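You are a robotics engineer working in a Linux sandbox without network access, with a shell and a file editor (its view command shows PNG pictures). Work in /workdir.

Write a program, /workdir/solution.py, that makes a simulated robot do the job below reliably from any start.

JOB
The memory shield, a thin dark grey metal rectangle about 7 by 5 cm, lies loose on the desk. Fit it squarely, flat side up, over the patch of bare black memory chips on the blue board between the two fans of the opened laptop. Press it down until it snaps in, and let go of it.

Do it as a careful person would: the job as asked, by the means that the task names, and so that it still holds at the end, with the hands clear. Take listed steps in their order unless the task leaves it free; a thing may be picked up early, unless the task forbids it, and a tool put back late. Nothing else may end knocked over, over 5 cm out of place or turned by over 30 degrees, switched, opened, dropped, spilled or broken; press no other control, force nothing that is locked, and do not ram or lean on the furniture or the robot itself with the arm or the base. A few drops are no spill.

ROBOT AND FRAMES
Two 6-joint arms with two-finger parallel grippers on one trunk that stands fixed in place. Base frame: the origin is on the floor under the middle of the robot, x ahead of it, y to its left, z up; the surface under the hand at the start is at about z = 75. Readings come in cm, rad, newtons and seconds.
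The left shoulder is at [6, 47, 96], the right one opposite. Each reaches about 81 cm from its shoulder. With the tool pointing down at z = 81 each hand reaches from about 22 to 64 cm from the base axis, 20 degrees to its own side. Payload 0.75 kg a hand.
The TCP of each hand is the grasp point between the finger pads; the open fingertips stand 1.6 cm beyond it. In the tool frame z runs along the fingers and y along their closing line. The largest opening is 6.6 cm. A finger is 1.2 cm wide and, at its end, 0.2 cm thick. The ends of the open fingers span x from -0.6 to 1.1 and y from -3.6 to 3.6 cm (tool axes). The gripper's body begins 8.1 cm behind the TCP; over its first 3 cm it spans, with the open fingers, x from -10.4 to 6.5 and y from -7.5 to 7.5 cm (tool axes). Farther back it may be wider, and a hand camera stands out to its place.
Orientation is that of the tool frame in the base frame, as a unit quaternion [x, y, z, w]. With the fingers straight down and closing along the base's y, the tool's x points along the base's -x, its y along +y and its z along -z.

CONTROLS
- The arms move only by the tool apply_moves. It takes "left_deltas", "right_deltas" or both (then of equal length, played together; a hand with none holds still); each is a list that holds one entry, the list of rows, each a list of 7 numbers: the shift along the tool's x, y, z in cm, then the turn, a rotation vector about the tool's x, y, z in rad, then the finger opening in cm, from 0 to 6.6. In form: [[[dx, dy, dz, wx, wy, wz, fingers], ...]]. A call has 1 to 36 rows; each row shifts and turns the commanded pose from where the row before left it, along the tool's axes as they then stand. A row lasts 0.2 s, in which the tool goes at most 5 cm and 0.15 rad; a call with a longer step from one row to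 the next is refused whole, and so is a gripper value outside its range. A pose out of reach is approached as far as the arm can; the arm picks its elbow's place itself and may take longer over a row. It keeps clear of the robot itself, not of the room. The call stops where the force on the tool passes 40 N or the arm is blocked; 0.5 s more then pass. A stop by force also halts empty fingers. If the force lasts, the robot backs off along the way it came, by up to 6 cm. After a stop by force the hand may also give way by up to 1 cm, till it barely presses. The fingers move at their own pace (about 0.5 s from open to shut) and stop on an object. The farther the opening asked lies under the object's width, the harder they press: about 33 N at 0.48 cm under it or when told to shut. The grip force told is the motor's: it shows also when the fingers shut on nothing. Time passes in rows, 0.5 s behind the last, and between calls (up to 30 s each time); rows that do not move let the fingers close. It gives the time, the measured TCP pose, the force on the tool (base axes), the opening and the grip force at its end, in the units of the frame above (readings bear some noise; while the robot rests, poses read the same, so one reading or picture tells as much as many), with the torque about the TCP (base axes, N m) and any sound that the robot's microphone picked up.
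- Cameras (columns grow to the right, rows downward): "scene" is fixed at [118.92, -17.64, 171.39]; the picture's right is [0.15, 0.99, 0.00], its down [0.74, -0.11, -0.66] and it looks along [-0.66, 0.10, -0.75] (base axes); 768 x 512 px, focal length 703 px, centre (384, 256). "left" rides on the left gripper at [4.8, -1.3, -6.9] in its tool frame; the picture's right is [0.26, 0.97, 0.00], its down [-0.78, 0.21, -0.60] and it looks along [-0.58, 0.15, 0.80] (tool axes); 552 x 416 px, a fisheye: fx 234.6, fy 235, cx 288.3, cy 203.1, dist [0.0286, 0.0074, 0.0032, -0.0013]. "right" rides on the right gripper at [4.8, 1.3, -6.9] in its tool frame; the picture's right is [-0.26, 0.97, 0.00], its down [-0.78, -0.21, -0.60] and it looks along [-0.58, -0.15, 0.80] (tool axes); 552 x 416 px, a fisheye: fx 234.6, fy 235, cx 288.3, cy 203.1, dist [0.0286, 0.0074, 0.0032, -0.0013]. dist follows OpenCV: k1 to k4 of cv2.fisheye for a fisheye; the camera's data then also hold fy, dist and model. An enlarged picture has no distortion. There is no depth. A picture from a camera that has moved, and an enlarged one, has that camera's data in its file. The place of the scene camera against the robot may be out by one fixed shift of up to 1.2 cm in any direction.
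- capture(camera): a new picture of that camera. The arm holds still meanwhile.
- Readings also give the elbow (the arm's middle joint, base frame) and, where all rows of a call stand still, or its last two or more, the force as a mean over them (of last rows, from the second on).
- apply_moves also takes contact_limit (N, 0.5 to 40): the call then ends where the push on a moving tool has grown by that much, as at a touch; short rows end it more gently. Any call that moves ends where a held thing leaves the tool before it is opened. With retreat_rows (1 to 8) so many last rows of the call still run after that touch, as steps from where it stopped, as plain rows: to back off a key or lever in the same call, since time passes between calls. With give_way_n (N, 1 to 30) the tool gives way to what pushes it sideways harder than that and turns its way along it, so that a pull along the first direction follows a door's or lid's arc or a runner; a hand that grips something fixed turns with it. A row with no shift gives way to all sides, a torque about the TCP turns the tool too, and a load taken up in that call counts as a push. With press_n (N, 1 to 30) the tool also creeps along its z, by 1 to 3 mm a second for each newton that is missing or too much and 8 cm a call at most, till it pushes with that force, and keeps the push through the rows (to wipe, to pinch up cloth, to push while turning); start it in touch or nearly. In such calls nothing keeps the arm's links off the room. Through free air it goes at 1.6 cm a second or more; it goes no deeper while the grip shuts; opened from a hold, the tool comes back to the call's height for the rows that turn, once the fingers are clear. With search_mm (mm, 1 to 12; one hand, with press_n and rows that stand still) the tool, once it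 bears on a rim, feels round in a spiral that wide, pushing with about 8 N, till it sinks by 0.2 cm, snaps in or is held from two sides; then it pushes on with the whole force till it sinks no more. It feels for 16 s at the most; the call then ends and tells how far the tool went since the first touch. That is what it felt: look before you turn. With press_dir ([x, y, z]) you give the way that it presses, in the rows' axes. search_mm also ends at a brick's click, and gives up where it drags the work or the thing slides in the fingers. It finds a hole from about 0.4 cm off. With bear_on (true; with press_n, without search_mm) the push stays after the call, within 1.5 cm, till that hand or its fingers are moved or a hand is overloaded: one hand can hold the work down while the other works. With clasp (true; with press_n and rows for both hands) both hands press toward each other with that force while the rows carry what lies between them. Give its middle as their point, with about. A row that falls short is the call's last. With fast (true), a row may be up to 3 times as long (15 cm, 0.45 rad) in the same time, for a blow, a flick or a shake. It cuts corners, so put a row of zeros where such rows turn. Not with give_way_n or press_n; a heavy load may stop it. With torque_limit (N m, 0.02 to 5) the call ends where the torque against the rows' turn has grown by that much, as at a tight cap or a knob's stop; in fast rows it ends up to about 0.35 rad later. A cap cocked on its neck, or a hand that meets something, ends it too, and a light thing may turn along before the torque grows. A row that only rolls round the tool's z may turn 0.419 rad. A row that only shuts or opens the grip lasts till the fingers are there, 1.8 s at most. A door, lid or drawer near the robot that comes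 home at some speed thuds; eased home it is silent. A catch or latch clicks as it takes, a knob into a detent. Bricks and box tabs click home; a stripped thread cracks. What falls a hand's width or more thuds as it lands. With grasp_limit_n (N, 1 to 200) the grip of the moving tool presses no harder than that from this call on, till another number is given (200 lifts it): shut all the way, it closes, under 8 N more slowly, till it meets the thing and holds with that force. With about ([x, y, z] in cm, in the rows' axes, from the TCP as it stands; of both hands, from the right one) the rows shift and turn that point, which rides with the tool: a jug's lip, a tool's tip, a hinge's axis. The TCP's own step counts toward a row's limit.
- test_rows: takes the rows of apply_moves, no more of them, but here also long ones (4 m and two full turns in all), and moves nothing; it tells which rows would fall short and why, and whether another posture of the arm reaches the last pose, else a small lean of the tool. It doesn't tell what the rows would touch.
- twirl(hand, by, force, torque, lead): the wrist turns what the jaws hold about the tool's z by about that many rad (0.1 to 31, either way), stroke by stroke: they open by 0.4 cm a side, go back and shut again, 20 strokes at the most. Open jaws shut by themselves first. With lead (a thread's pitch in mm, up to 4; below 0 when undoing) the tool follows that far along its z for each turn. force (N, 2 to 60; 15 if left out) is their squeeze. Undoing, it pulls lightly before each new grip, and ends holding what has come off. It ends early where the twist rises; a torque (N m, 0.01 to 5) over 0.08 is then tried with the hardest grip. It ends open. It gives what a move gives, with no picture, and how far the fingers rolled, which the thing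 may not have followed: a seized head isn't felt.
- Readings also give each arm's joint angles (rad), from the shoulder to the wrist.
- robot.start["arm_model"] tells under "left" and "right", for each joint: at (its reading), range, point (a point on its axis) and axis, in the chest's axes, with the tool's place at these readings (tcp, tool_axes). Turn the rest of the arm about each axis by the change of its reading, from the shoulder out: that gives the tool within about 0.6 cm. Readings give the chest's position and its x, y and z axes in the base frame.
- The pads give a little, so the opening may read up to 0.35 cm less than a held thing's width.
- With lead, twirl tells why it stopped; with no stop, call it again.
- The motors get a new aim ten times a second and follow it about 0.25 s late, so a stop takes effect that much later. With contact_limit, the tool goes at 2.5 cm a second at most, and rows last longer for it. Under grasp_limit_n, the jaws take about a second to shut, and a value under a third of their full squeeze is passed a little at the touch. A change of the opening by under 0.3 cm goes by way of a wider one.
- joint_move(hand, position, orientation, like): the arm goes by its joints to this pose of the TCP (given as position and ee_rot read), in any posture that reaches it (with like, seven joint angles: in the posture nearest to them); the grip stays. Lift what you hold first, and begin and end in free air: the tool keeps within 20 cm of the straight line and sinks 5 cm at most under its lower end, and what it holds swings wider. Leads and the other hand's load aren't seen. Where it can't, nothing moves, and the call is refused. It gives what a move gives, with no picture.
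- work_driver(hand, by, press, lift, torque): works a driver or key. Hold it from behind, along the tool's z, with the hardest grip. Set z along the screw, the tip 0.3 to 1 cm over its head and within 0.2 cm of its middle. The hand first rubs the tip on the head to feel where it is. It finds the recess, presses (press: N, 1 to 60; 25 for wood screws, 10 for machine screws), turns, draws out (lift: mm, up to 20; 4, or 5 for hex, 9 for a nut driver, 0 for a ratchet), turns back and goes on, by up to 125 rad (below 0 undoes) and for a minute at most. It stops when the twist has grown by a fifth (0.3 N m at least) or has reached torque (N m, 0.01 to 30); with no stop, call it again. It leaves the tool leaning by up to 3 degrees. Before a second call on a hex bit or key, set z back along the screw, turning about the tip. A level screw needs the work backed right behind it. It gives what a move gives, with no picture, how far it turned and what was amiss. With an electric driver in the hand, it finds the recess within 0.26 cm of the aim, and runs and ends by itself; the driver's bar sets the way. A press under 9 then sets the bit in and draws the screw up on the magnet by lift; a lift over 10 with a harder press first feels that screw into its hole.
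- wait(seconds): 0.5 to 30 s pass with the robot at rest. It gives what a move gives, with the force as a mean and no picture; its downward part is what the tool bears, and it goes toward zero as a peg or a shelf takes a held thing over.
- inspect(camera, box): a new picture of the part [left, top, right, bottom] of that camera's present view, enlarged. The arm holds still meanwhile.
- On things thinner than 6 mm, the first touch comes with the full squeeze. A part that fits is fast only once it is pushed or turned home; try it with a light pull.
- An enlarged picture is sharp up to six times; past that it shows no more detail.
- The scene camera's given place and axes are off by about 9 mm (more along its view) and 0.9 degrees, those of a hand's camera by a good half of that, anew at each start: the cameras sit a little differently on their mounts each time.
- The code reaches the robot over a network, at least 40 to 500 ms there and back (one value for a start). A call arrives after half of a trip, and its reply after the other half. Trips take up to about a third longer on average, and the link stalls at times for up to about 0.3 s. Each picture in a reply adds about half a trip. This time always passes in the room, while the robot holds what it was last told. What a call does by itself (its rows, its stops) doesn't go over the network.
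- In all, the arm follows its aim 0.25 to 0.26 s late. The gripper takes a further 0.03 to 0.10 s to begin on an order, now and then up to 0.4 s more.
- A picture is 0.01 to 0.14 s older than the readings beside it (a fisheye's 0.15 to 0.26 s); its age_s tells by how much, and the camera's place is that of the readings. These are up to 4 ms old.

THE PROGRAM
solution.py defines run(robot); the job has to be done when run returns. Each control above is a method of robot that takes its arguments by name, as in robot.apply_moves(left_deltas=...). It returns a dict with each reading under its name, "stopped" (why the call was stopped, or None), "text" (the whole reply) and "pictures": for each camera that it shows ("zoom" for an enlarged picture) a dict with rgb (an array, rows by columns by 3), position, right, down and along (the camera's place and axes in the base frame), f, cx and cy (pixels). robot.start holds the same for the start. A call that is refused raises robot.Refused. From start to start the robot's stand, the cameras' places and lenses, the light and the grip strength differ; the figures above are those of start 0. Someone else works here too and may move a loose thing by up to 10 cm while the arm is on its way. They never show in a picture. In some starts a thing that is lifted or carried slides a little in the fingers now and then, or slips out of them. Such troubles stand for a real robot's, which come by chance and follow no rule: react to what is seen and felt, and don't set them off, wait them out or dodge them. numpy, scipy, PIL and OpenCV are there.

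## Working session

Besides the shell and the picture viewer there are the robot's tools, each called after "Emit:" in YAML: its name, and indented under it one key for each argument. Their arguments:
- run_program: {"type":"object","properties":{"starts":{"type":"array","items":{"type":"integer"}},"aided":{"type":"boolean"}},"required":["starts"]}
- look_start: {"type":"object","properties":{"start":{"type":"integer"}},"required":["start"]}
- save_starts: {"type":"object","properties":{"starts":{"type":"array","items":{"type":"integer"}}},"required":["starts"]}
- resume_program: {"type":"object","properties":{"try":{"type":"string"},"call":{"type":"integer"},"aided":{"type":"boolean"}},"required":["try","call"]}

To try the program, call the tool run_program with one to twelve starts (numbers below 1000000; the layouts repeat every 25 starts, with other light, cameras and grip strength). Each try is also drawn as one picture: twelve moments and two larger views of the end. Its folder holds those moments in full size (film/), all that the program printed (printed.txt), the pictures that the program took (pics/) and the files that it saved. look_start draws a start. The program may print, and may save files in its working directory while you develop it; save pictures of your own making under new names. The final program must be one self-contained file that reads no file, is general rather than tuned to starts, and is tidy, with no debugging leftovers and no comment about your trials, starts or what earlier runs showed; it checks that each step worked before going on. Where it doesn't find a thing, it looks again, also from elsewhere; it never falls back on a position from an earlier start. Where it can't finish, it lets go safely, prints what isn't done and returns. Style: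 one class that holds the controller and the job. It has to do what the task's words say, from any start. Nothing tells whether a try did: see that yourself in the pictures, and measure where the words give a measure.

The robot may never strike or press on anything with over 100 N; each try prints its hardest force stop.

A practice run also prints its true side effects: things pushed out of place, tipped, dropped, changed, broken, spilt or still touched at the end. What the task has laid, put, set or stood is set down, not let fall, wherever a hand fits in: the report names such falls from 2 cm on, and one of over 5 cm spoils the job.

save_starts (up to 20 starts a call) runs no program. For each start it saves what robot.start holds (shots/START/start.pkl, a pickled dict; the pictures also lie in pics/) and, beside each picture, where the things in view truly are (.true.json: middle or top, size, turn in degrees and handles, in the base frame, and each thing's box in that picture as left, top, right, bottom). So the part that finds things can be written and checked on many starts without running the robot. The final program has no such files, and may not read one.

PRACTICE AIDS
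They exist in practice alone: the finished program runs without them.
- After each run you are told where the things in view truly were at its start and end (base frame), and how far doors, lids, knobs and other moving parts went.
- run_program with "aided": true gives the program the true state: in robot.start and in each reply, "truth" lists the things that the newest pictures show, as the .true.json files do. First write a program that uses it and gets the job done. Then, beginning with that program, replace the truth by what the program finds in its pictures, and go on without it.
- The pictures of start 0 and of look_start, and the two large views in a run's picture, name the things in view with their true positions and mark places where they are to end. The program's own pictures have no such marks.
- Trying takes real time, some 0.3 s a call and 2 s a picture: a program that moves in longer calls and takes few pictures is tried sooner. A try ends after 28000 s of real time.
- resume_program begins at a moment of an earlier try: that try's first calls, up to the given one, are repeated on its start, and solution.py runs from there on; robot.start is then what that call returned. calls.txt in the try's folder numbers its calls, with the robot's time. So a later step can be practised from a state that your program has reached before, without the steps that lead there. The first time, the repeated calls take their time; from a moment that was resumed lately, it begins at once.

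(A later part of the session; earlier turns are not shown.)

Emit:
run_program:
  starts: [2,3,4]
  aided: true

```text
start 2: the program ran to its end; ended at 102 s after 109 calls; force stops 0; side effects: none; picture: runs/008_start2/film.png
truly, at the start (base frame, cm): opened laptop middle [51.9, -2.0, 76.1], turned 90.0 degrees; left laptop fan middle [45.1, -10.8, 76.4], turned to -0.0 degrees (shut 0.0, open 360.0); wireless card middle [49.1, -11.7, 76.2], turned 90.0 degrees; right laptop fan middle [45.0, 10.7, 76.4], turned to -0.0 degrees (shut 0.0, open 360.0); memory shield middle [35.0, -2.0, 75.2], turned -90.0 degrees; laptop battery middle [39.7, -39.4, 75.3], turned -166.0 degrees; opened laptop's lid middle [52.0, -2.0, 75.2], turned to -0.0 degrees (shut 0.0, open 130.0); drive's plug middle [44.7, -47.1, 75.4], turned -180.0 degrees; touchpad module middle [58.8, -0.1, 76.0], turned 90.0 degrees; drive lead middle [55.1, -47.2, 75.4]; adapter's barrel plug middle [50.3, -53.1, 78.5], turned 0.0 degrees; USB cable middle [58.7, -47.2, 76.8]; grey parts tray middle [69.4, -34.5, 75.9], turned -90.0 degrees
truly, at the end (base frame, cm): opened laptop middle [51.9, -2.0, 76.1], turned 90.0 degrees; opened laptop's lid middle [52.0, -2.0, 75.2], turned to -0.0 degrees (shut 0.0, open 130.0); memory shield middle [35.0, -2.0, 75.2], turned -90.0 degrees; left laptop fan middle [45.1, -10.8, 76.4], turned to -0.0 degrees (shut 0.0, open 360.0); right laptop fan middle [45.0, 10.7, 76.4], turned to -0.0 degrees (shut 0.0, open 360.0); wireless card middle [49.1, -11.7, 76.2], turned 90.0 degrees; tiny screw middle [55.3, 4.3, 75.9], turned 90.0 degrees; touchpad module middle [58.8, -0.1, 76.0], turned 90.0 degrees; tiny screw middle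 [62.4, -4.4, 75.9], turned 90.0 degrees; precision screwdriver middle [75.0, -6.5, 75.9], turned -90.0 degrees; laptop battery middle [39.7, -39.4, 75.3], turned -166.0 degrees; grey parts tray middle [69.4, -34.5, 75.9], turned -90.0 degrees
truly, parts that move: left laptop fan turns from 0 (shut) to 360 (open) degrees: -0 at the start, -0 to -0 on the way, -0 at the end; right laptop fan turns from 0 (shut) to 360 (open) degrees: -0 at the start, -0 to -0 on the way, -0 at the end; opened laptop's lid turns from 0 (shut) to 130 (open) degrees: -0 at the start, -0 to -0 on the way, -0 at the end
 -2.0] w 6.59 0.0 
  move right lag [0.35 0.31 1.28] at [42.44, -1.64, 79.1] F [-0.8, 0.1, -1.7] w 6.59 0.2 
  move right lag [0.28 0.36 1.56] at [42.69, -1.62, 79.14] F [19.2, 23.2, -3.6] w 6.59 0.0 
  move right lag [0.38 0.36 1.75] at [42.78, -1.55, 79.27] F [20.1, 26.2, -4.3] w 6.59 0.0 
  move right lag [0.5  0.49 2.29] at [42.84, -1.62, 79.06] F [21.0, 26.7, -4.1] w 6.59 0.1 
  move right lag [0.51 0.4  2.2 ] at [43.01, -1.46, 79.47] F [23.6, 30.5, -5.4] w 6.59 0.1 
  move right lag [0.61 0.39 1.94] at [43.09, -1.39, 80.06] F [-9.9, -10.2, -5.3] w 6.59 0.0 
  move right lag [0.65 0.4  2.39] at [43.23, -1.34, 79.94] F [8.6, 11.1, -6.0] w 6.59 0.1 
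  move right lag [0.73 0.41 2.53] at [43.33, -1.29, 80.13] F [7.0, 9.5, -6.9] w 6.59 0.0 
  move right lag [0.68 0.39 2.45] at [43.55, -1.21, 80.54] F [6.4, 9.2, -5.1] w 6.59 0.0 
  move right lag [0.68 0.45 2.42] at [43.73, -1.22, 80.9] F [-6.6, -6.4, -6.7] w 6.59 0.1 
  move right lag [0.59 0.33 2.39] at [43.99, -1.04, 81.27] F [21.3, 26.6, -3.6] w 6.59 0.0 
  move right lag [0.57 0.46 2.39] at [44.19, -1.12, 81.61] F [-4.0, -5.1, -6.0] w 6.59 0.1 
  move right lag [0.47 0.34 2.2 ] at [44.46, -0.95, 82.13] F [-5.6, -6.1, -6.0] w 6.59 0.0 
  move right lag [0.56 0.29 2.02] at [44.54, -0.85, 82.65] F [-6.5, -8.0, -5.4] w 6.59 0.1 
  move right lag [0.45 0.23 2.24] at [44.82, -0.74, 82.78] F [22.9, 28.5, -2.8] w 6.59 0.0 
  move right lag [0.51 0.22 2.33] at [44.93, -0.69, 83.03] F [22.8, 26.7, -3.6] w 6.59 0.0 
  move right lag [0.03 0.17 0.97] at [44.73, -0.83, 83.03] F [1.1, 0.3, -0.5] w 6.59 0.1 
  move right lag [-0.12  0.1   0.02] at [44.18, -0.98, 82.64] F [-10.3, -13.8, 1.8] w 6.59 0.0 
  move right lag [-0.21  0.   -0.35] at [43.55, -1.13, 81.7] F [5.2, 5.6, 4.8] w 6.59 0.0 
  move right lag [-0.08  0.14  0.05] at [42.68, -1.54, 80.01] F [2.1, 3.4, 2.9] w 6.59 0.0 
  move right lag [-0.26  0.01 -0.4 ] at [42.12, -1.72, 79.21] F [5.3, 6.2, 4.8] w 6.59 0.0 
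  move right lag [0.37 0.27 0.86] at [42.23, -1.67, 79.2] F [-15.8, -19.1, -0.6] w 6.59 0.1 
  move right lag [0.19 0.01 0.38] at [43.15, -1.14, 80.97] F [-19.4, -23.3, 0.0] w 6.59 0.1 
  move right lag [0.4  0.29 1.96] at [43.66, -1.17, 80.7] F [-8.4, -9.4, -4.1] w 6.59 0.1 
  move right lag [0.59 0.4  2.62] at [44.17, -1.06, 81.38] F [-5.1, -5.3, -7.4] w 6.59 0.0 
  move right lag [0.52 0.23 2.54] at [44.92, -0.7, 82.82] F [21.9, 27.3, -3.7] w 6.59 0.1 
  move right lag [-0.29  0.02 -0.09] at [43.99, -1.02, 82.09] F [-8.7, -11.3, 2.8] w 6.59 0.0

start 3: the program ran to its end; ended at 104 s after 109 calls; force stops 0; side effects: none; picture: runs/008_start3/film.png
truly, at the start (base frame, cm): opened laptop middle [56.9, -7.0, 76.1], turned 90.0 degrees; left laptop fan middle [50.1, -15.8, 76.4], turned to -0.0 degrees (shut 0.0, open 360.0); memory shield middle [40.0, -7.0, 75.2], turned -90.0 degrees; right laptop fan middle [50.0, 5.7, 76.4], turned to -0.0 degrees (shut 0.0, open 360.0); wireless card middle [54.1, -16.7, 76.2], turned 90.0 degrees; laptop battery middle [44.7, -44.4, 75.3], turned -166.0 degrees; opened laptop's lid middle [57.0, -7.0, 75.2], turned to -0.0 degrees (shut 0.0, open 130.0); touchpad module middle [63.8, -5.1, 76.0], turned 90.0 degrees; drive's plug middle [49.7, -52.1, 75.4], turned -180.0 degrees
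truly, at the end (base frame, cm): opened laptop middle [56.9, -7.0, 76.1], turned 90.0 degrees; opened laptop's lid middle [57.0, -7.0, 75.2], turned to -0.0 degrees (shut 0.0, open 130.0); left laptop fan middle [50.1, -15.8, 76.4], turned to -0.0 degrees (shut 0.0, open 360.0); memory shield middle [40.0, -7.0, 75.2], turned -90.0 degrees; wireless card middle [54.1, -16.7, 76.2], turned 90.0 degrees; right laptop fan middle [50.0, 5.7, 76.4], turned to -0.0 degrees (shut 0.0, open 360.0); tiny screw middle [60.3, -0.7, 75.9], turned 90.0 degrees; touchpad module middle [63.8, -5.1, 76.0], turned 90.0 degrees; tiny screw middle [67.4, -9.4, 75.9], turned 90.0 degrees; precision screwdriver middle [80.0, -11.5, 75.9], turned -90.0 degrees; laptop battery middle [44.7, -44.4, 75.3], turned -166.0 degrees; grey parts tray middle [74.4, -39.5, 75.9], turned -90.0 degrees
truly, parts that move: left laptop fan turns from 0 (shut) to 360 (open) degrees: -0 at the start, -0 to -0 on the way, -0 at the end; right laptop fan turns from 0 (shut) to 360 (open) degrees: -0 at the start, -0 to -0 on the way, -0 at the end; opened laptop's lid turns from 0 (shut) to 130 (open) degrees: -0 at the start, -0 to -0 on the way, -0 at the end
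3.3, -0.1] w 6.59 0.0 
  move right lag [0.13 0.01 0.62] at [47.62, -6.24, 79.77] F [-17.7, -17.7, 0.4] w 6.59 0.1 
  move right lag [0.23 0.09 0.94] at [47.71, -6.27, 79.77] F [-14.2, -13.7, -1.1] w 6.59 0.0 
  move right lag [0.21 0.09 1.04] at [47.92, -6.22, 79.99] F [-10.2, -9.3, -2.6] w 6.59 0.0 
  move right lag [0.29 0.19 1.34] at [48.03, -6.28, 80.01] F [4.6, 4.0, -2.3] w 6.59 0.1 
  move right lag [0.44 0.22 1.69] at [48.07, -6.26, 79.98] F [-5.8, -5.4, -3.0] w 6.59 0.2 
  move right lag [0.4  0.2  1.89] at [48.3, -6.2, 80.11] F [19.5, 18.6, -3.4] w 6.59 0.1 
  move right lag [0.6  0.24 2.5 ] at [48.29, -6.2, 79.83] F [26.3, 26.5, -5.4] w 6.59 0.0 
  move right lag [0.49 0.28 2.37] at [48.58, -6.2, 80.29] F [16.1, 16.0, -4.3] w 6.59 0.1 
  move right lag [0.64 0.33 2.66] at [48.62, -6.21, 80.33] F [26.3, 26.3, -3.8] w 6.59 0.0 
  move right lag [0.67 0.37 2.78] at [48.77, -6.21, 80.54] F [2.2, 3.7, -7.3] w 6.59 0.1 
  move right lag [0.71 0.33 2.88] at [48.91, -6.14, 80.77] F [0.3, 0.8, -7.3] w 6.59 0.0 
  move right lag [0.69 0.29 2.89] at [49.11, -6.07, 81.1] F [2.7, 2.3, -7.4] w 6.59 0.0 
  move right lag [0.44 0.   2.05] at [49.54, -5.75, 82.28] F [-7.9, -6.5, -5.7] w 6.59 0.1 
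  move right lag [0.5  0.14 2.67] at [49.65, -5.86, 81.99] F [27.0, 25.7, -3.9] w 6.59 0.0 
  move right lag [0.55 0.12 2.71] at [49.78, -5.81, 82.3] F [27.0, 26.1, -3.7] w 6.59 0.1 
  move right lag [0.42 0.17 2.61] at [50.08, -5.83, 82.74] F [25.9, 25.6, -3.2] w 6.59 0.1 
  move right lag [0.09 0.29 1.66] at [49.71, -6.07, 82.33] F [20.7, 17.9, -1.2] w 6.59 0.1 
  move right lag [-0.24  0.14  0.35] at [49.31, -6.06, 82.31] F [-13.3, -11.7, 0.0] w 6.59 0.0 
  move right lag [-0.28  0.01 -0.2 ] at [48.6, -6.1, 81.55] F [5.0, 3.7, 4.8] w 6.59 0.0 
  move right lag [-0.09 -0.03 -0.19] at [47.65, -6.25, 80.26] F [-8.9, -10.3, 2.0] w 6.59 0.1 
  move right lag [-0.33 -0.02 -0.44] at [47.1, -6.48, 79.26] F [4.2, 2.3, 5.3] w 6.59 0.0 
  move right lag [ 0.04 -0.14  0.08] at [47.52, -6.14, 79.99] F [4.6, 5.9, 2.7] w 6.59 0.0 
  move right lag [ 0.26 -0.2   0.69] at [48.06, -5.89, 80.66] F [2.6, 3.5, 0.7] w 6.59 0.0 
  move right lag [0.61 0.09 2.33] at [48.46, -6.01, 80.33] F [14.0, 15.2, -3.3] w 6.59 0.1 
  move right lag [0.62 0.06 2.48] at [49.18, -5.84, 81.51] F [-2.8, -1.8, -6.2] w 6.59 0.1 
  move right lag [0.58 0.13 2.83] at [49.92, -5.79, 82.52] F [1.6, 1.3, -8.9] w 6.59 0.1 
  move right lag [-0.27  0.17  0.74] at [48.97, -6.17, 81.26] F [1.1, 0.1, -1.0] w 6.59 0.1

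start 4: the program ran to its end; ended at 103 s after 109 calls; force stops 0; side effects: none; picture: runs/008_start4/film.png
truly, at the start (base frame, cm): opened laptop middle [46.9, -2.0, 76.1], turned 90.0 degrees; left laptop fan middle [40.1, -10.8, 76.4], turned to -0.0 degrees (shut 0.0, open 360.0); wireless card middle [44.1, -11.7, 76.2], turned 90.0 degrees; right laptop fan middle [40.0, 10.7, 76.4], turned to -0.0 degrees (shut 0.0, open 360.0); laptop battery middle [34.7, -39.4, 75.3], turned -166.0 degrees; memory shield middle [30.0, -2.0, 75.2], turned -90.0 degrees; opened laptop's lid middle [47.0, -2.0, 75.2], turned to -0.0 degrees (shut 0.0, open 130.0); drive's plug middle [39.7, -47.1, 75.4], turned -180.0 degrees; drive lead middle [50.1, -47.2, 75.4]; USB cable middle [53.7, -47.2, 76.8]; touchpad module middle [53.8, -0.1, 76.0], turned 90.0 degrees; grey parts tray middle [64.4, -34.5, 75.9], turned -90.0 degrees; adapter's barrel plug middle [45.4, -53.1, 78.5], turned 0.0 degrees; USB plug middle [64.7, -41.6, 75.3], turned -8.0 degrees; portable hard drive middle [63.5, -46.4, 76.1], turned -91.0 degrees; adapter lead middle [34.6, -58.7, 78.5]
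truly, at the end (base frame, cm): opened laptop middle [46.9, -2.0, 76.1], turned 90.0 degrees; opened laptop's lid middle [47.0, -2.0, 75.2], turned to -0.0 degrees (shut 0.0, open 130.0); memory shield middle [30.0, -2.0, 75.2], turned -90.0 degrees; left laptop fan middle [40.1, -10.8, 76.4], turned to -0.0 degrees (shut 0.0, open 360.0); right laptop fan middle [40.0, 10.7, 76.4], turned to -0.0 degrees (shut 0.0, open 360.0); wireless card middle [44.1, -11.7, 76.2], turned 90.0 degrees; tiny screw middle [50.3, 4.3, 75.9], turned 90.0 degrees; touchpad module middle [53.8, -0.1, 76.0], turned 90.0 degrees; tiny screw middle [57.4, -4.4, 75.9], turned 90.0 degrees; precision screwdriver middle [70.0, -6.5, 75.9], turned -90.0 degrees; laptop battery middle [34.7, -39.4, 75.3], turned -166.0 degrees; grey parts tray middle [64.4, -34.5, 75.9], turned -90.0 degrees
truly, parts that move: left laptop fan turns from 0 (shut) to 360 (open) degrees: -0 at the start, -0 to -0 on the way, -0 at the end; right laptop fan turns from 0 (shut) to 360 (open) degrees: -0 at the start, -0 to -0 on the way, -0 at the end; opened laptop's lid turns from 0 (shut) to 130 (open) degrees: -0 at the start, -0 to -0 on the way, -0 at the end
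 0.15 0.53] at [37.36, -1.72, 79.63] F [6.0, 9.0, 0.6] w 6.6 0.0 
  move right lag [0.33 0.33 0.8 ] at [37.45, -1.8, 79.66] F [-4.1, -5.7, -0.7] w 6.6 0.1 
  move right lag [0.41 0.33 0.99] at [37.56, -1.71, 79.77] F [-8.5, -12.7, -2.4] w 6.6 0.0 
  move right lag [0.43 0.28 1.05] at [37.72, -1.56, 80.02] F [2.2, 2.7, -1.6] w 6.6 0.0 
  move right lag [0.44 0.4  1.58] at [37.9, -1.58, 79.8] F [0.7, 3.1, -5.1] w 6.6 0.0 
  move right lag [0.37 0.49 1.65] at [38.15, -1.58, 80.04] F [1.0, 2.6, -4.7] w 6.6 0.1 
  move right lag [0.44 0.45 1.87] at [38.26, -1.45, 80.13] F [17.0, 25.0, -4.2] w 6.6 0.1 
  move right lag [0.47 0.49 1.88] at [38.41, -1.4, 80.43] F [-2.6, -3.0, -6.3] w 6.6 0.0 
  move right lag [0.5  0.55 2.1 ] at [38.56, -1.37, 80.53] F [5.9, 9.2, -6.0] w 6.6 0.0 
  move right lag [0.5  0.58 2.2 ] at [38.74, -1.32, 80.75] F [3.4, 5.7, -5.3] w 6.6 0.1 
  move right lag [0.39 0.35 2.07] at [39.03, -1.0, 81.2] F [14.4, 20.8, -5.0] w 6.6 0.1 
  move right lag [0.43 0.43 2.15] at [39.16, -1.0, 81.44] F [-3.4, -3.2, -7.4] w 6.6 0.1 
  move right lag [0.47 0.45 2.17] at [39.3, -0.94, 81.74] F [7.9, 10.8, -4.9] w 6.6 0.0 
  move right lag [0.45 0.28 2.08] at [39.49, -0.69, 82.15] F [14.3, 21.8, -3.5] w 6.6 0.0 
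  move right lag [0.42 0.29 1.9 ] at [39.7, -0.62, 82.66] F [0.3, 0.9, -6.6] w 6.6 0.1 
  move right lag [0.37 0.27 2.01] at [39.92, -0.53, 82.88] F [17.6, 24.6, -2.3] w 6.6 0.1 
  move right lag [0.34 0.42 2.29] at [40.12, -0.61, 82.93] F [10.4, 14.8, -5.6] w 6.6 0.0 
  move right lag [-0.07  0.33  1.32] at [39.84, -0.82, 82.59] F [14.6, 18.3, -0.7] w 6.6 0.0 
  move right lag [-0.23  0.12  0.35] at [39.29, -0.94, 82.28] F [6.9, 8.5, 1.0] w 6.6 0.0 
  move right lag [-0.42  0.02 -0.5 ] at [38.76, -1.2, 81.88] F [2.8, 3.0, 3.0] w 6.6 0.0 
  move right lag [-0.34  0.09 -0.41] at [37.94, -1.66, 80.57] F [2.7, 2.8, 4.9] w 6.6 0.1 
  move right lag [-0.28  0.04 -0.35] at [37.13, -2.03, 79.32] F [-7.8, -12.8, 2.9] w 6.6 0.2 
  move right lag [0.3  0.48 0.8 ] at [37.3, -2.05, 79.36] F [-4.0, -6.5, -1.0] w 6.6 0.1 
  move right lag [0.54 0.53 1.61] at [37.8, -1.71, 79.77] F [1.9, 4.5, -3.3] w 6.6 0.1 
  move right lag [0.7  0.66 2.31] at [38.36, -1.48, 80.32] F [-0.1, -0.1, -7.0] w 6.6 0.0 
  move right lag [0.51 0.49 2.41] at [39.26, -0.98, 81.5] F [6.4, 9.6, -5.5] w 6.6 0.0 
  move right lag [0.47 0.39 2.31] at [39.99, -0.58, 82.91] F [14.2, 20.4, -4.2] w 6.6 0.0 
  move right lag [-0.38 -0.29 -0.69] at [39.08, -0.71, 82.69] F [2.0, 2.8, 4.2] w 6.6 0.0
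```

```bash
cd /workdir && ls && cat vis.py
```

```text
ba.py
base.py
cams.pkl
cams2.pkl
cams3.pkl
ctl.py
frame.py
frame2.py
kin.py
mont.py
mvfit.py
ortho.py
pics
runs
sfm.py
sfm0.pkl
sfm1.pkl
sheet.py
shots
solution.py
start0
t_f.py
t_seat.py
t_sh.py
tab.py
v
vis.py
import cv2
import numpy as np
from scipy.ndimage import gaussian_filter1d, maximum_filter1d
from scipy.optimize import least_squares
from scipy.spatial.transform import Rotation

DESK_Z = 75.0
BOARD_HEIGHT = 1.13
SHIELD = np.array([3.915, 7.07, 0.41])
CHIP = np.array([1.187, 1.142, 0.11])
CHIP_CENTRES = [(i * 1.581, j * 1.492) for i in (-0.5, 0.5) for j in (-1.5, -0.5, 0.5, 1.5)]
LABEL_CENTRE = np.array([3.92, 0.73, 0.48])


def pose(position=(0, 0, 0), turn=(0, 0, 0)):
    out = np.eye(4)
    out[:3, :3] = Rotation.from_rotvec(turn).as_matrix()
    out[:3, 3] = position
    return out


def apply(frame, points):
    return np.asarray(points, float) @ frame[:3, :3].T + frame[:3, 3]


def turn_of(frame):
    return Rotation.from_matrix(frame[:3, :3]).as_rotvec()


def yaw_of(frame):
    return np.arctan2(frame[1, 0], frame[0, 0])


inv = np.linalg.inv


def camera_pose(pic):
    out = pose(pic["position"])
    out[:3, :3] = Rotation.from_matrix(np.stack([pic["right"], pic["down"], pic["along"]], 1)).as_matrix()
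    return out


def project(pic, points):
    local = apply(inv(camera_pose(pic)), points)
    x, y, z = local[..., 0], local[..., 1], local[..., 2]
    if pic.get("model") == "fisheye":
        radius = np.hypot(x, y) + 1e-9
        angle = np.minimum(np.arctan2(radius, z), 1.6)
        gain = angle * np.polyval([*pic["dist"][::-1], 1], angle ** 2) / radius
    else:
        gain = 1 / np.maximum(z, 1e-3)
    return np.stack([pic["cx"] + pic["f"] * gain * x, pic["cy"] + pic.get("fy", pic["f"]) * gain * y], -1)


def sample(pic, points):
    """Colours seen at a 2-D array of points, and which of them lie in the picture."""
    pixels = project(pic, points).astype(np.float32)
    rgb = pic["rgb"].astype(np.float32)
    seen = ((pixels >= 1) & (pixels <= np.array(rgb.shape[1::-1]) - 2)).all(-1)
    return cv2.remap(rgb, pixels, None, cv2.INTER_LINEAR, borderMode=cv2.BORDER_REPLICATE), seen


def top_view(pic, frame, half, scale):
    """The x-y plane of a frame from above: rows along x, columns along y, origin in the middle."""
    nx, ny = np.round(np.broadcast_to(half, 2) * scale).astype(int)
    x, y = np.mgrid[-nx:nx + 1, -ny:ny + 1] / scale
    return sample(pic, apply(frame, np.stack([x, y, 0 * x], -1)))


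def blueness(rgb):
    return (rgb[..., 2] - rgb[..., 0]) / (rgb[..., 2] + rgb[..., 0] + 20)


def turned(image, angle):
    middle = (np.array(image.shape[1::-1]) - 1) / 2
    return cv2.warpAffine(image, cv2.getRotationMatrix2D(middle, -np.degrees(angle), 1), image.shape[1::-1])


def best_place(image, frame, scale, angles, scorer):
    """Slide and turn a scorer over a top view; gives (score, pose) of its best place."""
    best = (-np.inf, None)
    for angle in angles:
        scores = scorer(turned(image, angle))
        peak = np.unravel_index(np.argmax(scores), scores.shape)
        if scores[peak] > best[0]:
            offset = (np.array(peak) - (np.array(scores.shape) - 1) / 2) / scale
            best = (float(scores[peak]), frame @ pose(turn=(0, 0, angle)) @ pose((*offset, 0)))
    return best


def search_seat(pic, around, half):
    scale = 10
    x, y = np.mgrid[-18:19, -35:36] / scale
    bare = np.ones(x.shape, np.float32)
    for cx, cy in CHIP_CENTRES:
        bare -= np.clip((CHIP[0] / 2 - abs(x - cx)) * scale + 0.5, 0, 1) * np.clip((CHIP[1] / 2 - abs(y - cy)) * scale + 0.5, 0, 1)
    bare = cv2.GaussianBlur(bare, (0, 0), 1.0)

    def scorer(blue):
        match = cv2.matchTemplate(blue, bare, cv2.TM_CCOEFF_NORMED)
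        return match * (cv2.matchTemplate(blue, bare / bare.sum(), cv2.TM_CCORR) > 0.12)

    frame = pose((around[0], around[1], DESK_Z + BOARD_HEIGHT))
    view, seen = top_view(pic, frame, half, scale)
    score, seat = best_place(np.maximum(blueness(view), 0) * seen, frame, scale, np.radians(np.arange(-90, 90, 3)), scorer)
    both = [seat, seat @ pose(turn=(0, 0, np.pi))]
    return score, max(both, key=lambda s: np.median(top_view(pic, s @ pose(LABEL_CENTRE), (0.3, 2), scale)[0]))


SIDES = np.array([[1, 0, 0], [-1, 0, 0], [0, 1, 0], [0, -1, 0]], float)


def outline(centre, size, count, span=0.85):
    """Points along the four sides of a level rectangle, with their outward normals."""
    along = np.linspace(-span, span, count)[None, :, None] * abs(SIDES[:, None, [1, 0, 2]])
    points = np.asarray(centre) + (SIDES[:, None] + along) * np.array([size[0], size[1], 0]) / 2
    return points, np.broadcast_to(SIDES[:, None], points.shape)


def fit_edges(pic, frame, points, normals, offsets, play=(1, 1, 1, 0.3, 0.3, 0.3)):
    """The pose that puts a model's edge points where they were seen, and what is left over at each."""
    sights = apply(frame, points + normals * offsets[:, None])

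    def misses(change):
        back = inv(frame @ pose(change[:3], change[3:]))
        eye, sight = apply(back, pic["position"]), apply(back, sights)
        hits = eye + (sight - eye) * ((points[:, 2] - eye[2]) / (sight[:, 2] - eye[2]))[:, None]
        return ((hits - points) * normals).sum(1)

    change = np.zeros(6)
    for spread in (0.2, 0.05, 0.02, 0.01):
        weights = 1 / np.hypot(spread, misses(change)) if change.any() else 1 / spread
        change = least_squares(lambda c: np.r_[misses(c) * weights, c / play], change, method="lm").x
    return frame @ pose(change[:3], change[3:]), misses(change)


def fit_seat(pic, seat):
    """Refine the seat's pose on the outlines of the eight chips; gives it and the share of edges that agree."""
    parts = [outline((x, y, CHIP[2]), CHIP, 7, 0.75) for x, y in CHIP_CENTRES]
    points, normals = (np.concatenate([part[k].reshape(-1, 3) for part in parts]) for k in (0, 1))
    for reach in (0.25, 0.2, 0.12, 0.08):
        steps = np.arange(-reach, reach, 0.005)
        colours, seen = sample(pic, apply(seat, points[:, None] + normals[:, None] * steps[:, None]))
        rise = gaussian_filter1d(blueness(colours), 4, axis=1, order=1, mode="nearest")
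        found = seen.all(1) & (rise.max(1) > 0.004)
        if found.mean() < 0.4:
            return seat, 0.0
        seat, misses = fit_edges(pic, seat, points[found], normals[found], steps[rise.argmax(1)][found])
    return seat, float((abs(misses) < 0.025).sum() / len(points))


def shades(rgb):
    """Brightness and two hue channels on a log scale, so that shade and exposure matter little."""
    red, green, blue = np.moveaxis(np.log(rgb + 12), -1, 0)
    return np.stack([(red + green + blue) / 3, 2 * (red - blue), 2 * green - red - blue], -1)


def search_shield(pic, frame, half):
    """The best smooth grey rectangle of the shield's size in the plane of a frame."""
    scale = 10
    view, seen = top_view(pic, frame, half, scale)
    tones = cv2.GaussianBlur(shades(view), (0, 0), 0.7)
    width, length = np.round(SHIELD[:2] * scale).astype(int)

    def scorer(image):
        rough = [np.linalg.norm(np.roll(image[..., :3], 1, axis) - np.roll(image[..., :3], -1, axis), axis=2) for axis in (0, 1)]
        sides = []
        for axis, gap, run in ((0, width, length), (1, length, width)):
            edge = cv2.blur(np.clip(rough[axis] - rough[1 - axis], 0, 0.3) * image[..., 3], (run, 1) if axis == 0 else (1, run))
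            edge = cv2.dilate(edge, np.ones((3, 3)))
            sides += [np.roll(edge, shift, axis) for shift in (gap // 2, -(gap // 2))]
        inner = (length - 8, width - 8)
        hue = np.hypot(image[..., 1], image[..., 2])
        flaws = cv2.blur(np.minimum(np.hypot(*rough), 0.3) + 0.3 * hue + (1 - image[..., 3]), inner)
        return np.mean(sides, 0) + np.min(sides, 0) - flaws

    return best_place(np.dstack([tones, seen]).astype(np.float32), frame, scale, np.radians(np.arange(-90, 90, 3)), scorer)


def trace_side(pic, shield, points, normal, reach):
    """Offsets of the innermost sharp straight edge near one side of the shield, and where it shows."""
    step = 0.01
    steps = np.arange(-reach - 0.1, reach + 0.1, step)
    spread = np.linspace(-0.5, 0.5, 5)[:, None] * (points[1] - points[0])
    strip = points[:, None, None] + spread[:, None] + normal * steps[:, None]
    colours, seen = sample(pic, apply(shield, strip.reshape(-1, len(steps), 3)))
    tones = shades(colours.reshape(len(points), 5, -1, 3).mean(1))
    slope = np.linalg.norm(gaussian_filter1d(tones, 1.5, axis=1, order=1), axis=2) / step
    slope *= seen.reshape(len(points), 5, -1).all(1)
    sharp = np.clip(slope - gaussian_filter1d(slope, 10, axis=1), 0, None)
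    support = sharp / (sharp + 0.7)
    rows, share = np.arange(len(points)), np.linspace(-1, 1, len(points))
    middles = np.arange(10, len(steps) - 10)
    skews = np.arange(-0.7 * reach, 0.7 * reach, step) / step
    lines = np.clip(np.round(middles[:, None, None] + skews[:, None] * share).astype(int), 3, len(steps) - 4)
    scores = support[rows, lines].mean(2)
    best = scores.max(1)
    peaks = np.flatnonzero((best >= maximum_filter1d(best, 5)) & (best > 0.8 * best.max()))
    if not len(peaks):
        return np.zeros(len(points)), np.zeros(len(points), bool)
    near = lines[peaks[0], scores[peaks[0]].argmax()][:, None] + np.arange(-3, 4)
    weights = sharp[rows[:, None], near] ** 2 + 1e-9
    return (steps[near] * weights).sum(1) / weights.sum(1), weights.max(1) > 0.3 ** 2


def fit_shield(pic, shield, reaches=(0.5, 0.25, 0.12), play=(1, 1, 1, 0.2, 0.2, 0.3)):
    """Refine the pose of the shield's top face; gives it and each side's share of edge that agrees."""
    points, normals = outline((0, 0, 0), SHIELD, 30, 0.92)
    agree = np.zeros(points.shape[:2], bool)
    for reach in reaches:
        offsets, found = map(np.array, zip(*(trace_side(pic, shield, p, n[0], reach) for p, n in zip(points, normals))))
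        if found.mean() < 0.3:
            return shield, np.zeros(4)
        shield, misses = fit_edges(pic, shield, points[found], normals[found], offsets[found], play)
        agree[:] = False
        agree[found] = abs(misses) < 0.025
    return shield, agree.mean(1)
```

```bash
cd /workdir && cat ctl.py && sed -n '/^def run/,$p' solution.py && cat kin.py && ls runs
```

```text
import pickle
np.set_printoptions(suppress=True, precision=3, linewidth=200)
DOWN = pose(turn=(0, np.pi, 0))


def show(T):
    return f"{T[:3,3].round(3)} {np.degrees(turn_of(T)).round(2)}"


class Ex:
    def __init__(self, robot):
        self.robot = robot; self.state = robot.start; self.log = []
        self.opening = {h: 6.6 if robot.start[h+'_finger_force'] < 3 else 0 for h in ('left', 'right')}
        self.aim = {h: self.tool(h) for h in ('left', 'right')}
        self.bias = np.eye(4)

    def tool(self, hand='right'):
        return pose(self.state[hand + '_position'], Rotation.from_quat(self.state[hand + '_ee_rot']).as_rotvec())

    def save(self):
        pickle.dump(self.log, open('log.pkl', 'wb'))

    def play(self, aims, hand='right', opening=None, **kw):
        if opening is not None: self.opening[hand] = opening
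        rows = []; at = self.aim[hand]
        for aim in aims:
            d = inv(at) @ aim
            rows.append([float(v) for v in (*d[:3, 3], *turn_of(d), self.opening[hand])]); at = aim
        rep = self.state = self.robot.apply_moves(**{hand + '_deltas': [rows]}, **kw)
        self.aim[hand] = at
        extra = [l for l in rep['text'].split('\n') if not l.startswith(('left_', 'right_', 'time', 'chest', 'right joints', 'left joints'))]
        if rep['stopped'] or 'out of reach' in rep['text']: self.aim[hand] = self.tool(hand)
        self.log.append(('move', rep, at))
        print('  move', hand, 'lag', (self.aim[hand][:3, 3] - self.tool(hand)[:3, 3]).round(2), 'at', rep[hand + '_position'], 'F', rep[hand + '_force'], 'w', rep[hand + '_grip_width'], rep[hand+'_finger_force'], extra or '')
        return rep

    def path(self, start, end, step=2.5):
        turn = turn_of(inv(start) @ end)
        n = int(np.ceil(max(np.linalg.norm(end[:3, 3] - start[:3, 3]) / step, np.linalg.norm(turn) / 0.12, 1)))
        out = []
        for k in range(1, n + 1):
            T = start @ pose(turn=turn * k / n); T[:3, 3] = start[:3, 3] + (end[:3, 3] - start[:3, 3]) * k / n
            out.append(T)
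        return out

    def go(self, aim, hand='right', step=2.5, still=1, **kw):
        return self.play(self.path(self.aim[hand], aim, step) + [aim] * still, hand, **kw)

    def joints(self, hand='right'):
        return np.array(self.state[hand + '_joint angles'])[[0, 1, 3, 4, 5, 6]]

    def fk(self, q, hand='right'):
        m = self.model[hand]; idx = [0, 1, 3, 4, 5, 6]
        T = np.eye(4); axes = []; pts = []
        for a, p, d in zip(np.array(m['axis'])[idx], np.array(m['point'])[idx], q - np.array(m['at'])[idx]):
            axes.append(T[:3, :3] @ a); pts.append(apply(T, p))
            T = T @ pose(p, a * d) @ pose(-p)
        E = pose(m['tcp']); E[:3, :3] = Rotation.from_matrix(np.array(m['tool_axes']).T).as_matrix()
        T = T @ E
        J = np.array([np.r_[np.cross(a, T[:3, 3] - p), a] for a, p in zip(axes, pts)]).T
        return pose((0, 0, 96)) @ T, J

    def look(self, cam='right', tag='cap'):
        rep = self.robot.capture(camera=cam); self.log.append((tag, rep, self.tool()))
        return rep['pictures'][cam]

    def zoom(self, box, cam='right', tag='zoom'):
        rep = self.robot.inspect(camera=cam, box=[int(round(b)) for b in box]); self.log.append((tag, rep, self.tool()))
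        return rep['pictures']['zoom']

    def zoom_on(self, pic, point, half, cam='right', tag='zoom'):
        H, W = pic['rgb'].shape[:2]
        u, v = project(pic, point); h = half if cam != 'scene' else half * 2 / 3
        u = np.clip(u, half, W - half); v = np.clip(v, h, H - h)
        return self.zoom([u - half, v - h, u + half, v + h], cam, tag)
def run(robot):
    e = Ex(robot); e.model = robot.start['arm_model']
    e.aim['right'][:3, :3] = DOWN[:3, :3]
    sh = [t for t in robot.start['truth'] if t['name'] == 'memory shield'][0]['centre']
    T = e.aim['left'].copy(); T[:3, 3] = [30, 28, 102]; e.go(T, 'left')
    grip = pose(turn=(0, 0, -np.pi / 2)) @ DOWN
    data = []
    for dx, dy in ((0, 0), (8.7, 1)):
        e.go(pose((sh[0] + dx, sh[1] + dy, 82)) @ grip, still=3)
        c = ik(e, e.aim['right'], e.joints())
        step = np.array([0.001, 0.004, 0.003, 0.002, 0.002, 0.002])
        for s in [-5, -5] + [1] * 20 + [-1] * 20 + [4] * 5 + [-4] * 5 + [10]:
            c = c + s * step
            e.play([e.fk(c)[0]])
            data.append((dx, c, e.joints(), e.tool(), e.state['time_s']))
    pickle.dump(data, open('ramp.pkl', 'wb'))
import numpy as np
from scipy.spatial.transform import Rotation as Rot
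def fk(m,q):
    R=np.eye(3); t=np.zeros(3); ax=[]; pt=[]
    for a,p,d in zip(np.array(m['axis']),np.array(m['point']),np.array(q)-m['at']):
        if not a.any(): continue
        a=R@a/np.linalg.norm(a); p=R@p+t; ax.append(a); pt.append(p)
        Q=Rot.from_rotvec(a*d).as_matrix(); R=Q@R; t=Q@(t-p)+p
    tcp=R@m['tcp']+t
    J=np.array([np.r_[np.cross(a,tcp-p),a] for a,p in zip(ax,pt)]).T
    return tcp+[0,0,96],R@np.array(m['tool_axes']).T,J
def ik_lag(m,q,p,R,pc,Rc):
    q=np.array(q); p0,R0,_=fk(m,q); pt=p0+pc-p; Rt=Rc@R.T@R0; x=q.copy(); idx=[0,1,3,4,5,6]
    for _ in range(8):
        a,B,J=fk(m,x); x[idx]+=np.linalg.solve(J,np.r_[pt-a,Rot.from_matrix(Rt@B.T).as_rotvec()])
    return (x-q)[idx]
003_start2
004_start2
005_start2
006_start1
007_start2
008_start2
008_start3
008_start4
```

```bash
cd /workdir && sed -n '/^def ik/,/^def run/p' solution.py; python3 -c "import matplotlib; print(matplotlib.__version__)"; cat > an_ramp.py <<'E'
import pickle,numpy as np,cv2
np.set_printoptions(suppress=True,precision=4,linewidth=200)
W=260
img=np.full((6*170,6*W,3),255,np.uint8)
r=0
for s in (2,3,4):
    d=pickle.load(open(f'runs/008_start{s}/ramp.pkl','rb'))
    for dx in (0,8.7):
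        c=np.array([x[1] for x in d if x[0]==dx]); q=np.array([x[2] for x in d if x[0]==dx])
        for j in range(6):
            lo=min(c[:,j].min(),q[:,j].min()); hi=max(c[:,j].max(),q[:,j].max())
            for arr,col in ((c,(255,0,0)),(q,(0,0,255))):
                pts=np.stack([j*W+5+np.arange(len(c))*(W-10)/len(c), r*170+165-(arr[:,j]-lo)/(hi-lo)*150],1).astype(np.int32)
                cv2.polylines(img,[pts],False,col,1)
                for p in pts: cv2.circle(img,tuple(p.tolist()),1,col,-1)
            cv2.putText(img,f's{s} {dx} J{j+1} rng {hi-lo:.3f}',(j*W+5,r*170+12),0,0.4,(0,0,0))
        lag=c-q
        print(s,dx,'up',lag[16:22].mean(0),'down',lag[38:42].mean(0))
        r+=1
cv2.imwrite('v/ramp.png',img)
E
python3 an_ramp.py
```

```text
def ik(e, T, q):
    q = q.copy()
    for _ in range(10):
        F, J = e.fk(q)
        q += np.linalg.solve(J, np.r_[T[:3, 3] - F[:3, 3], turn_of(T @ inv(F))])
    return q

def run(robot):
2 0 up [ 0.0019  0.0062  0.0065  0.0037 -0.0098  0.0021] down [-0.0013 -0.0373  0.0016 -0.001  -0.0159 -0.0019]
2 8.7 up [ 0.0021 -0.0121  0.0237  0.0022 -0.0201  0.0033] down [-0.0034 -0.0505  0.0288 -0.002  -0.0251 -0.0004]
3 0 up [ 0.0014  0.0082  0.0007  0.0052 -0.0033  0.0006] down [-0.0005 -0.0404 -0.0011 -0.0006 -0.011  -0.0007]
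3 8.7 up [ 0.0023 -0.0112  0.0267  0.0025 -0.0156  0.0049] down [-0.004  -0.062   0.0406 -0.0016 -0.0251 -0.003 ]
4 0 up [ 0.0004  0.0063  0.0043  0.0081 -0.0076  0.0005] down [-0.0031 -0.034  -0.0011  0.0044 -0.0155 -0.0013]
4 8.7 up [ 0.0017  0.0016  0.0113  0.0046 -0.0156  0.002 ] down [-0.0029 -0.0458  0.0203  0.001  -0.0235 -0.0023]Traceback (most recent call last):
  File "<string>", line 1, in <module>
    import matplotlib; print(matplotlib.__version__)
    ^^^^^^^^^^^^^^^^^
ModuleNotFoundError: No module named 'matplotlib'
```

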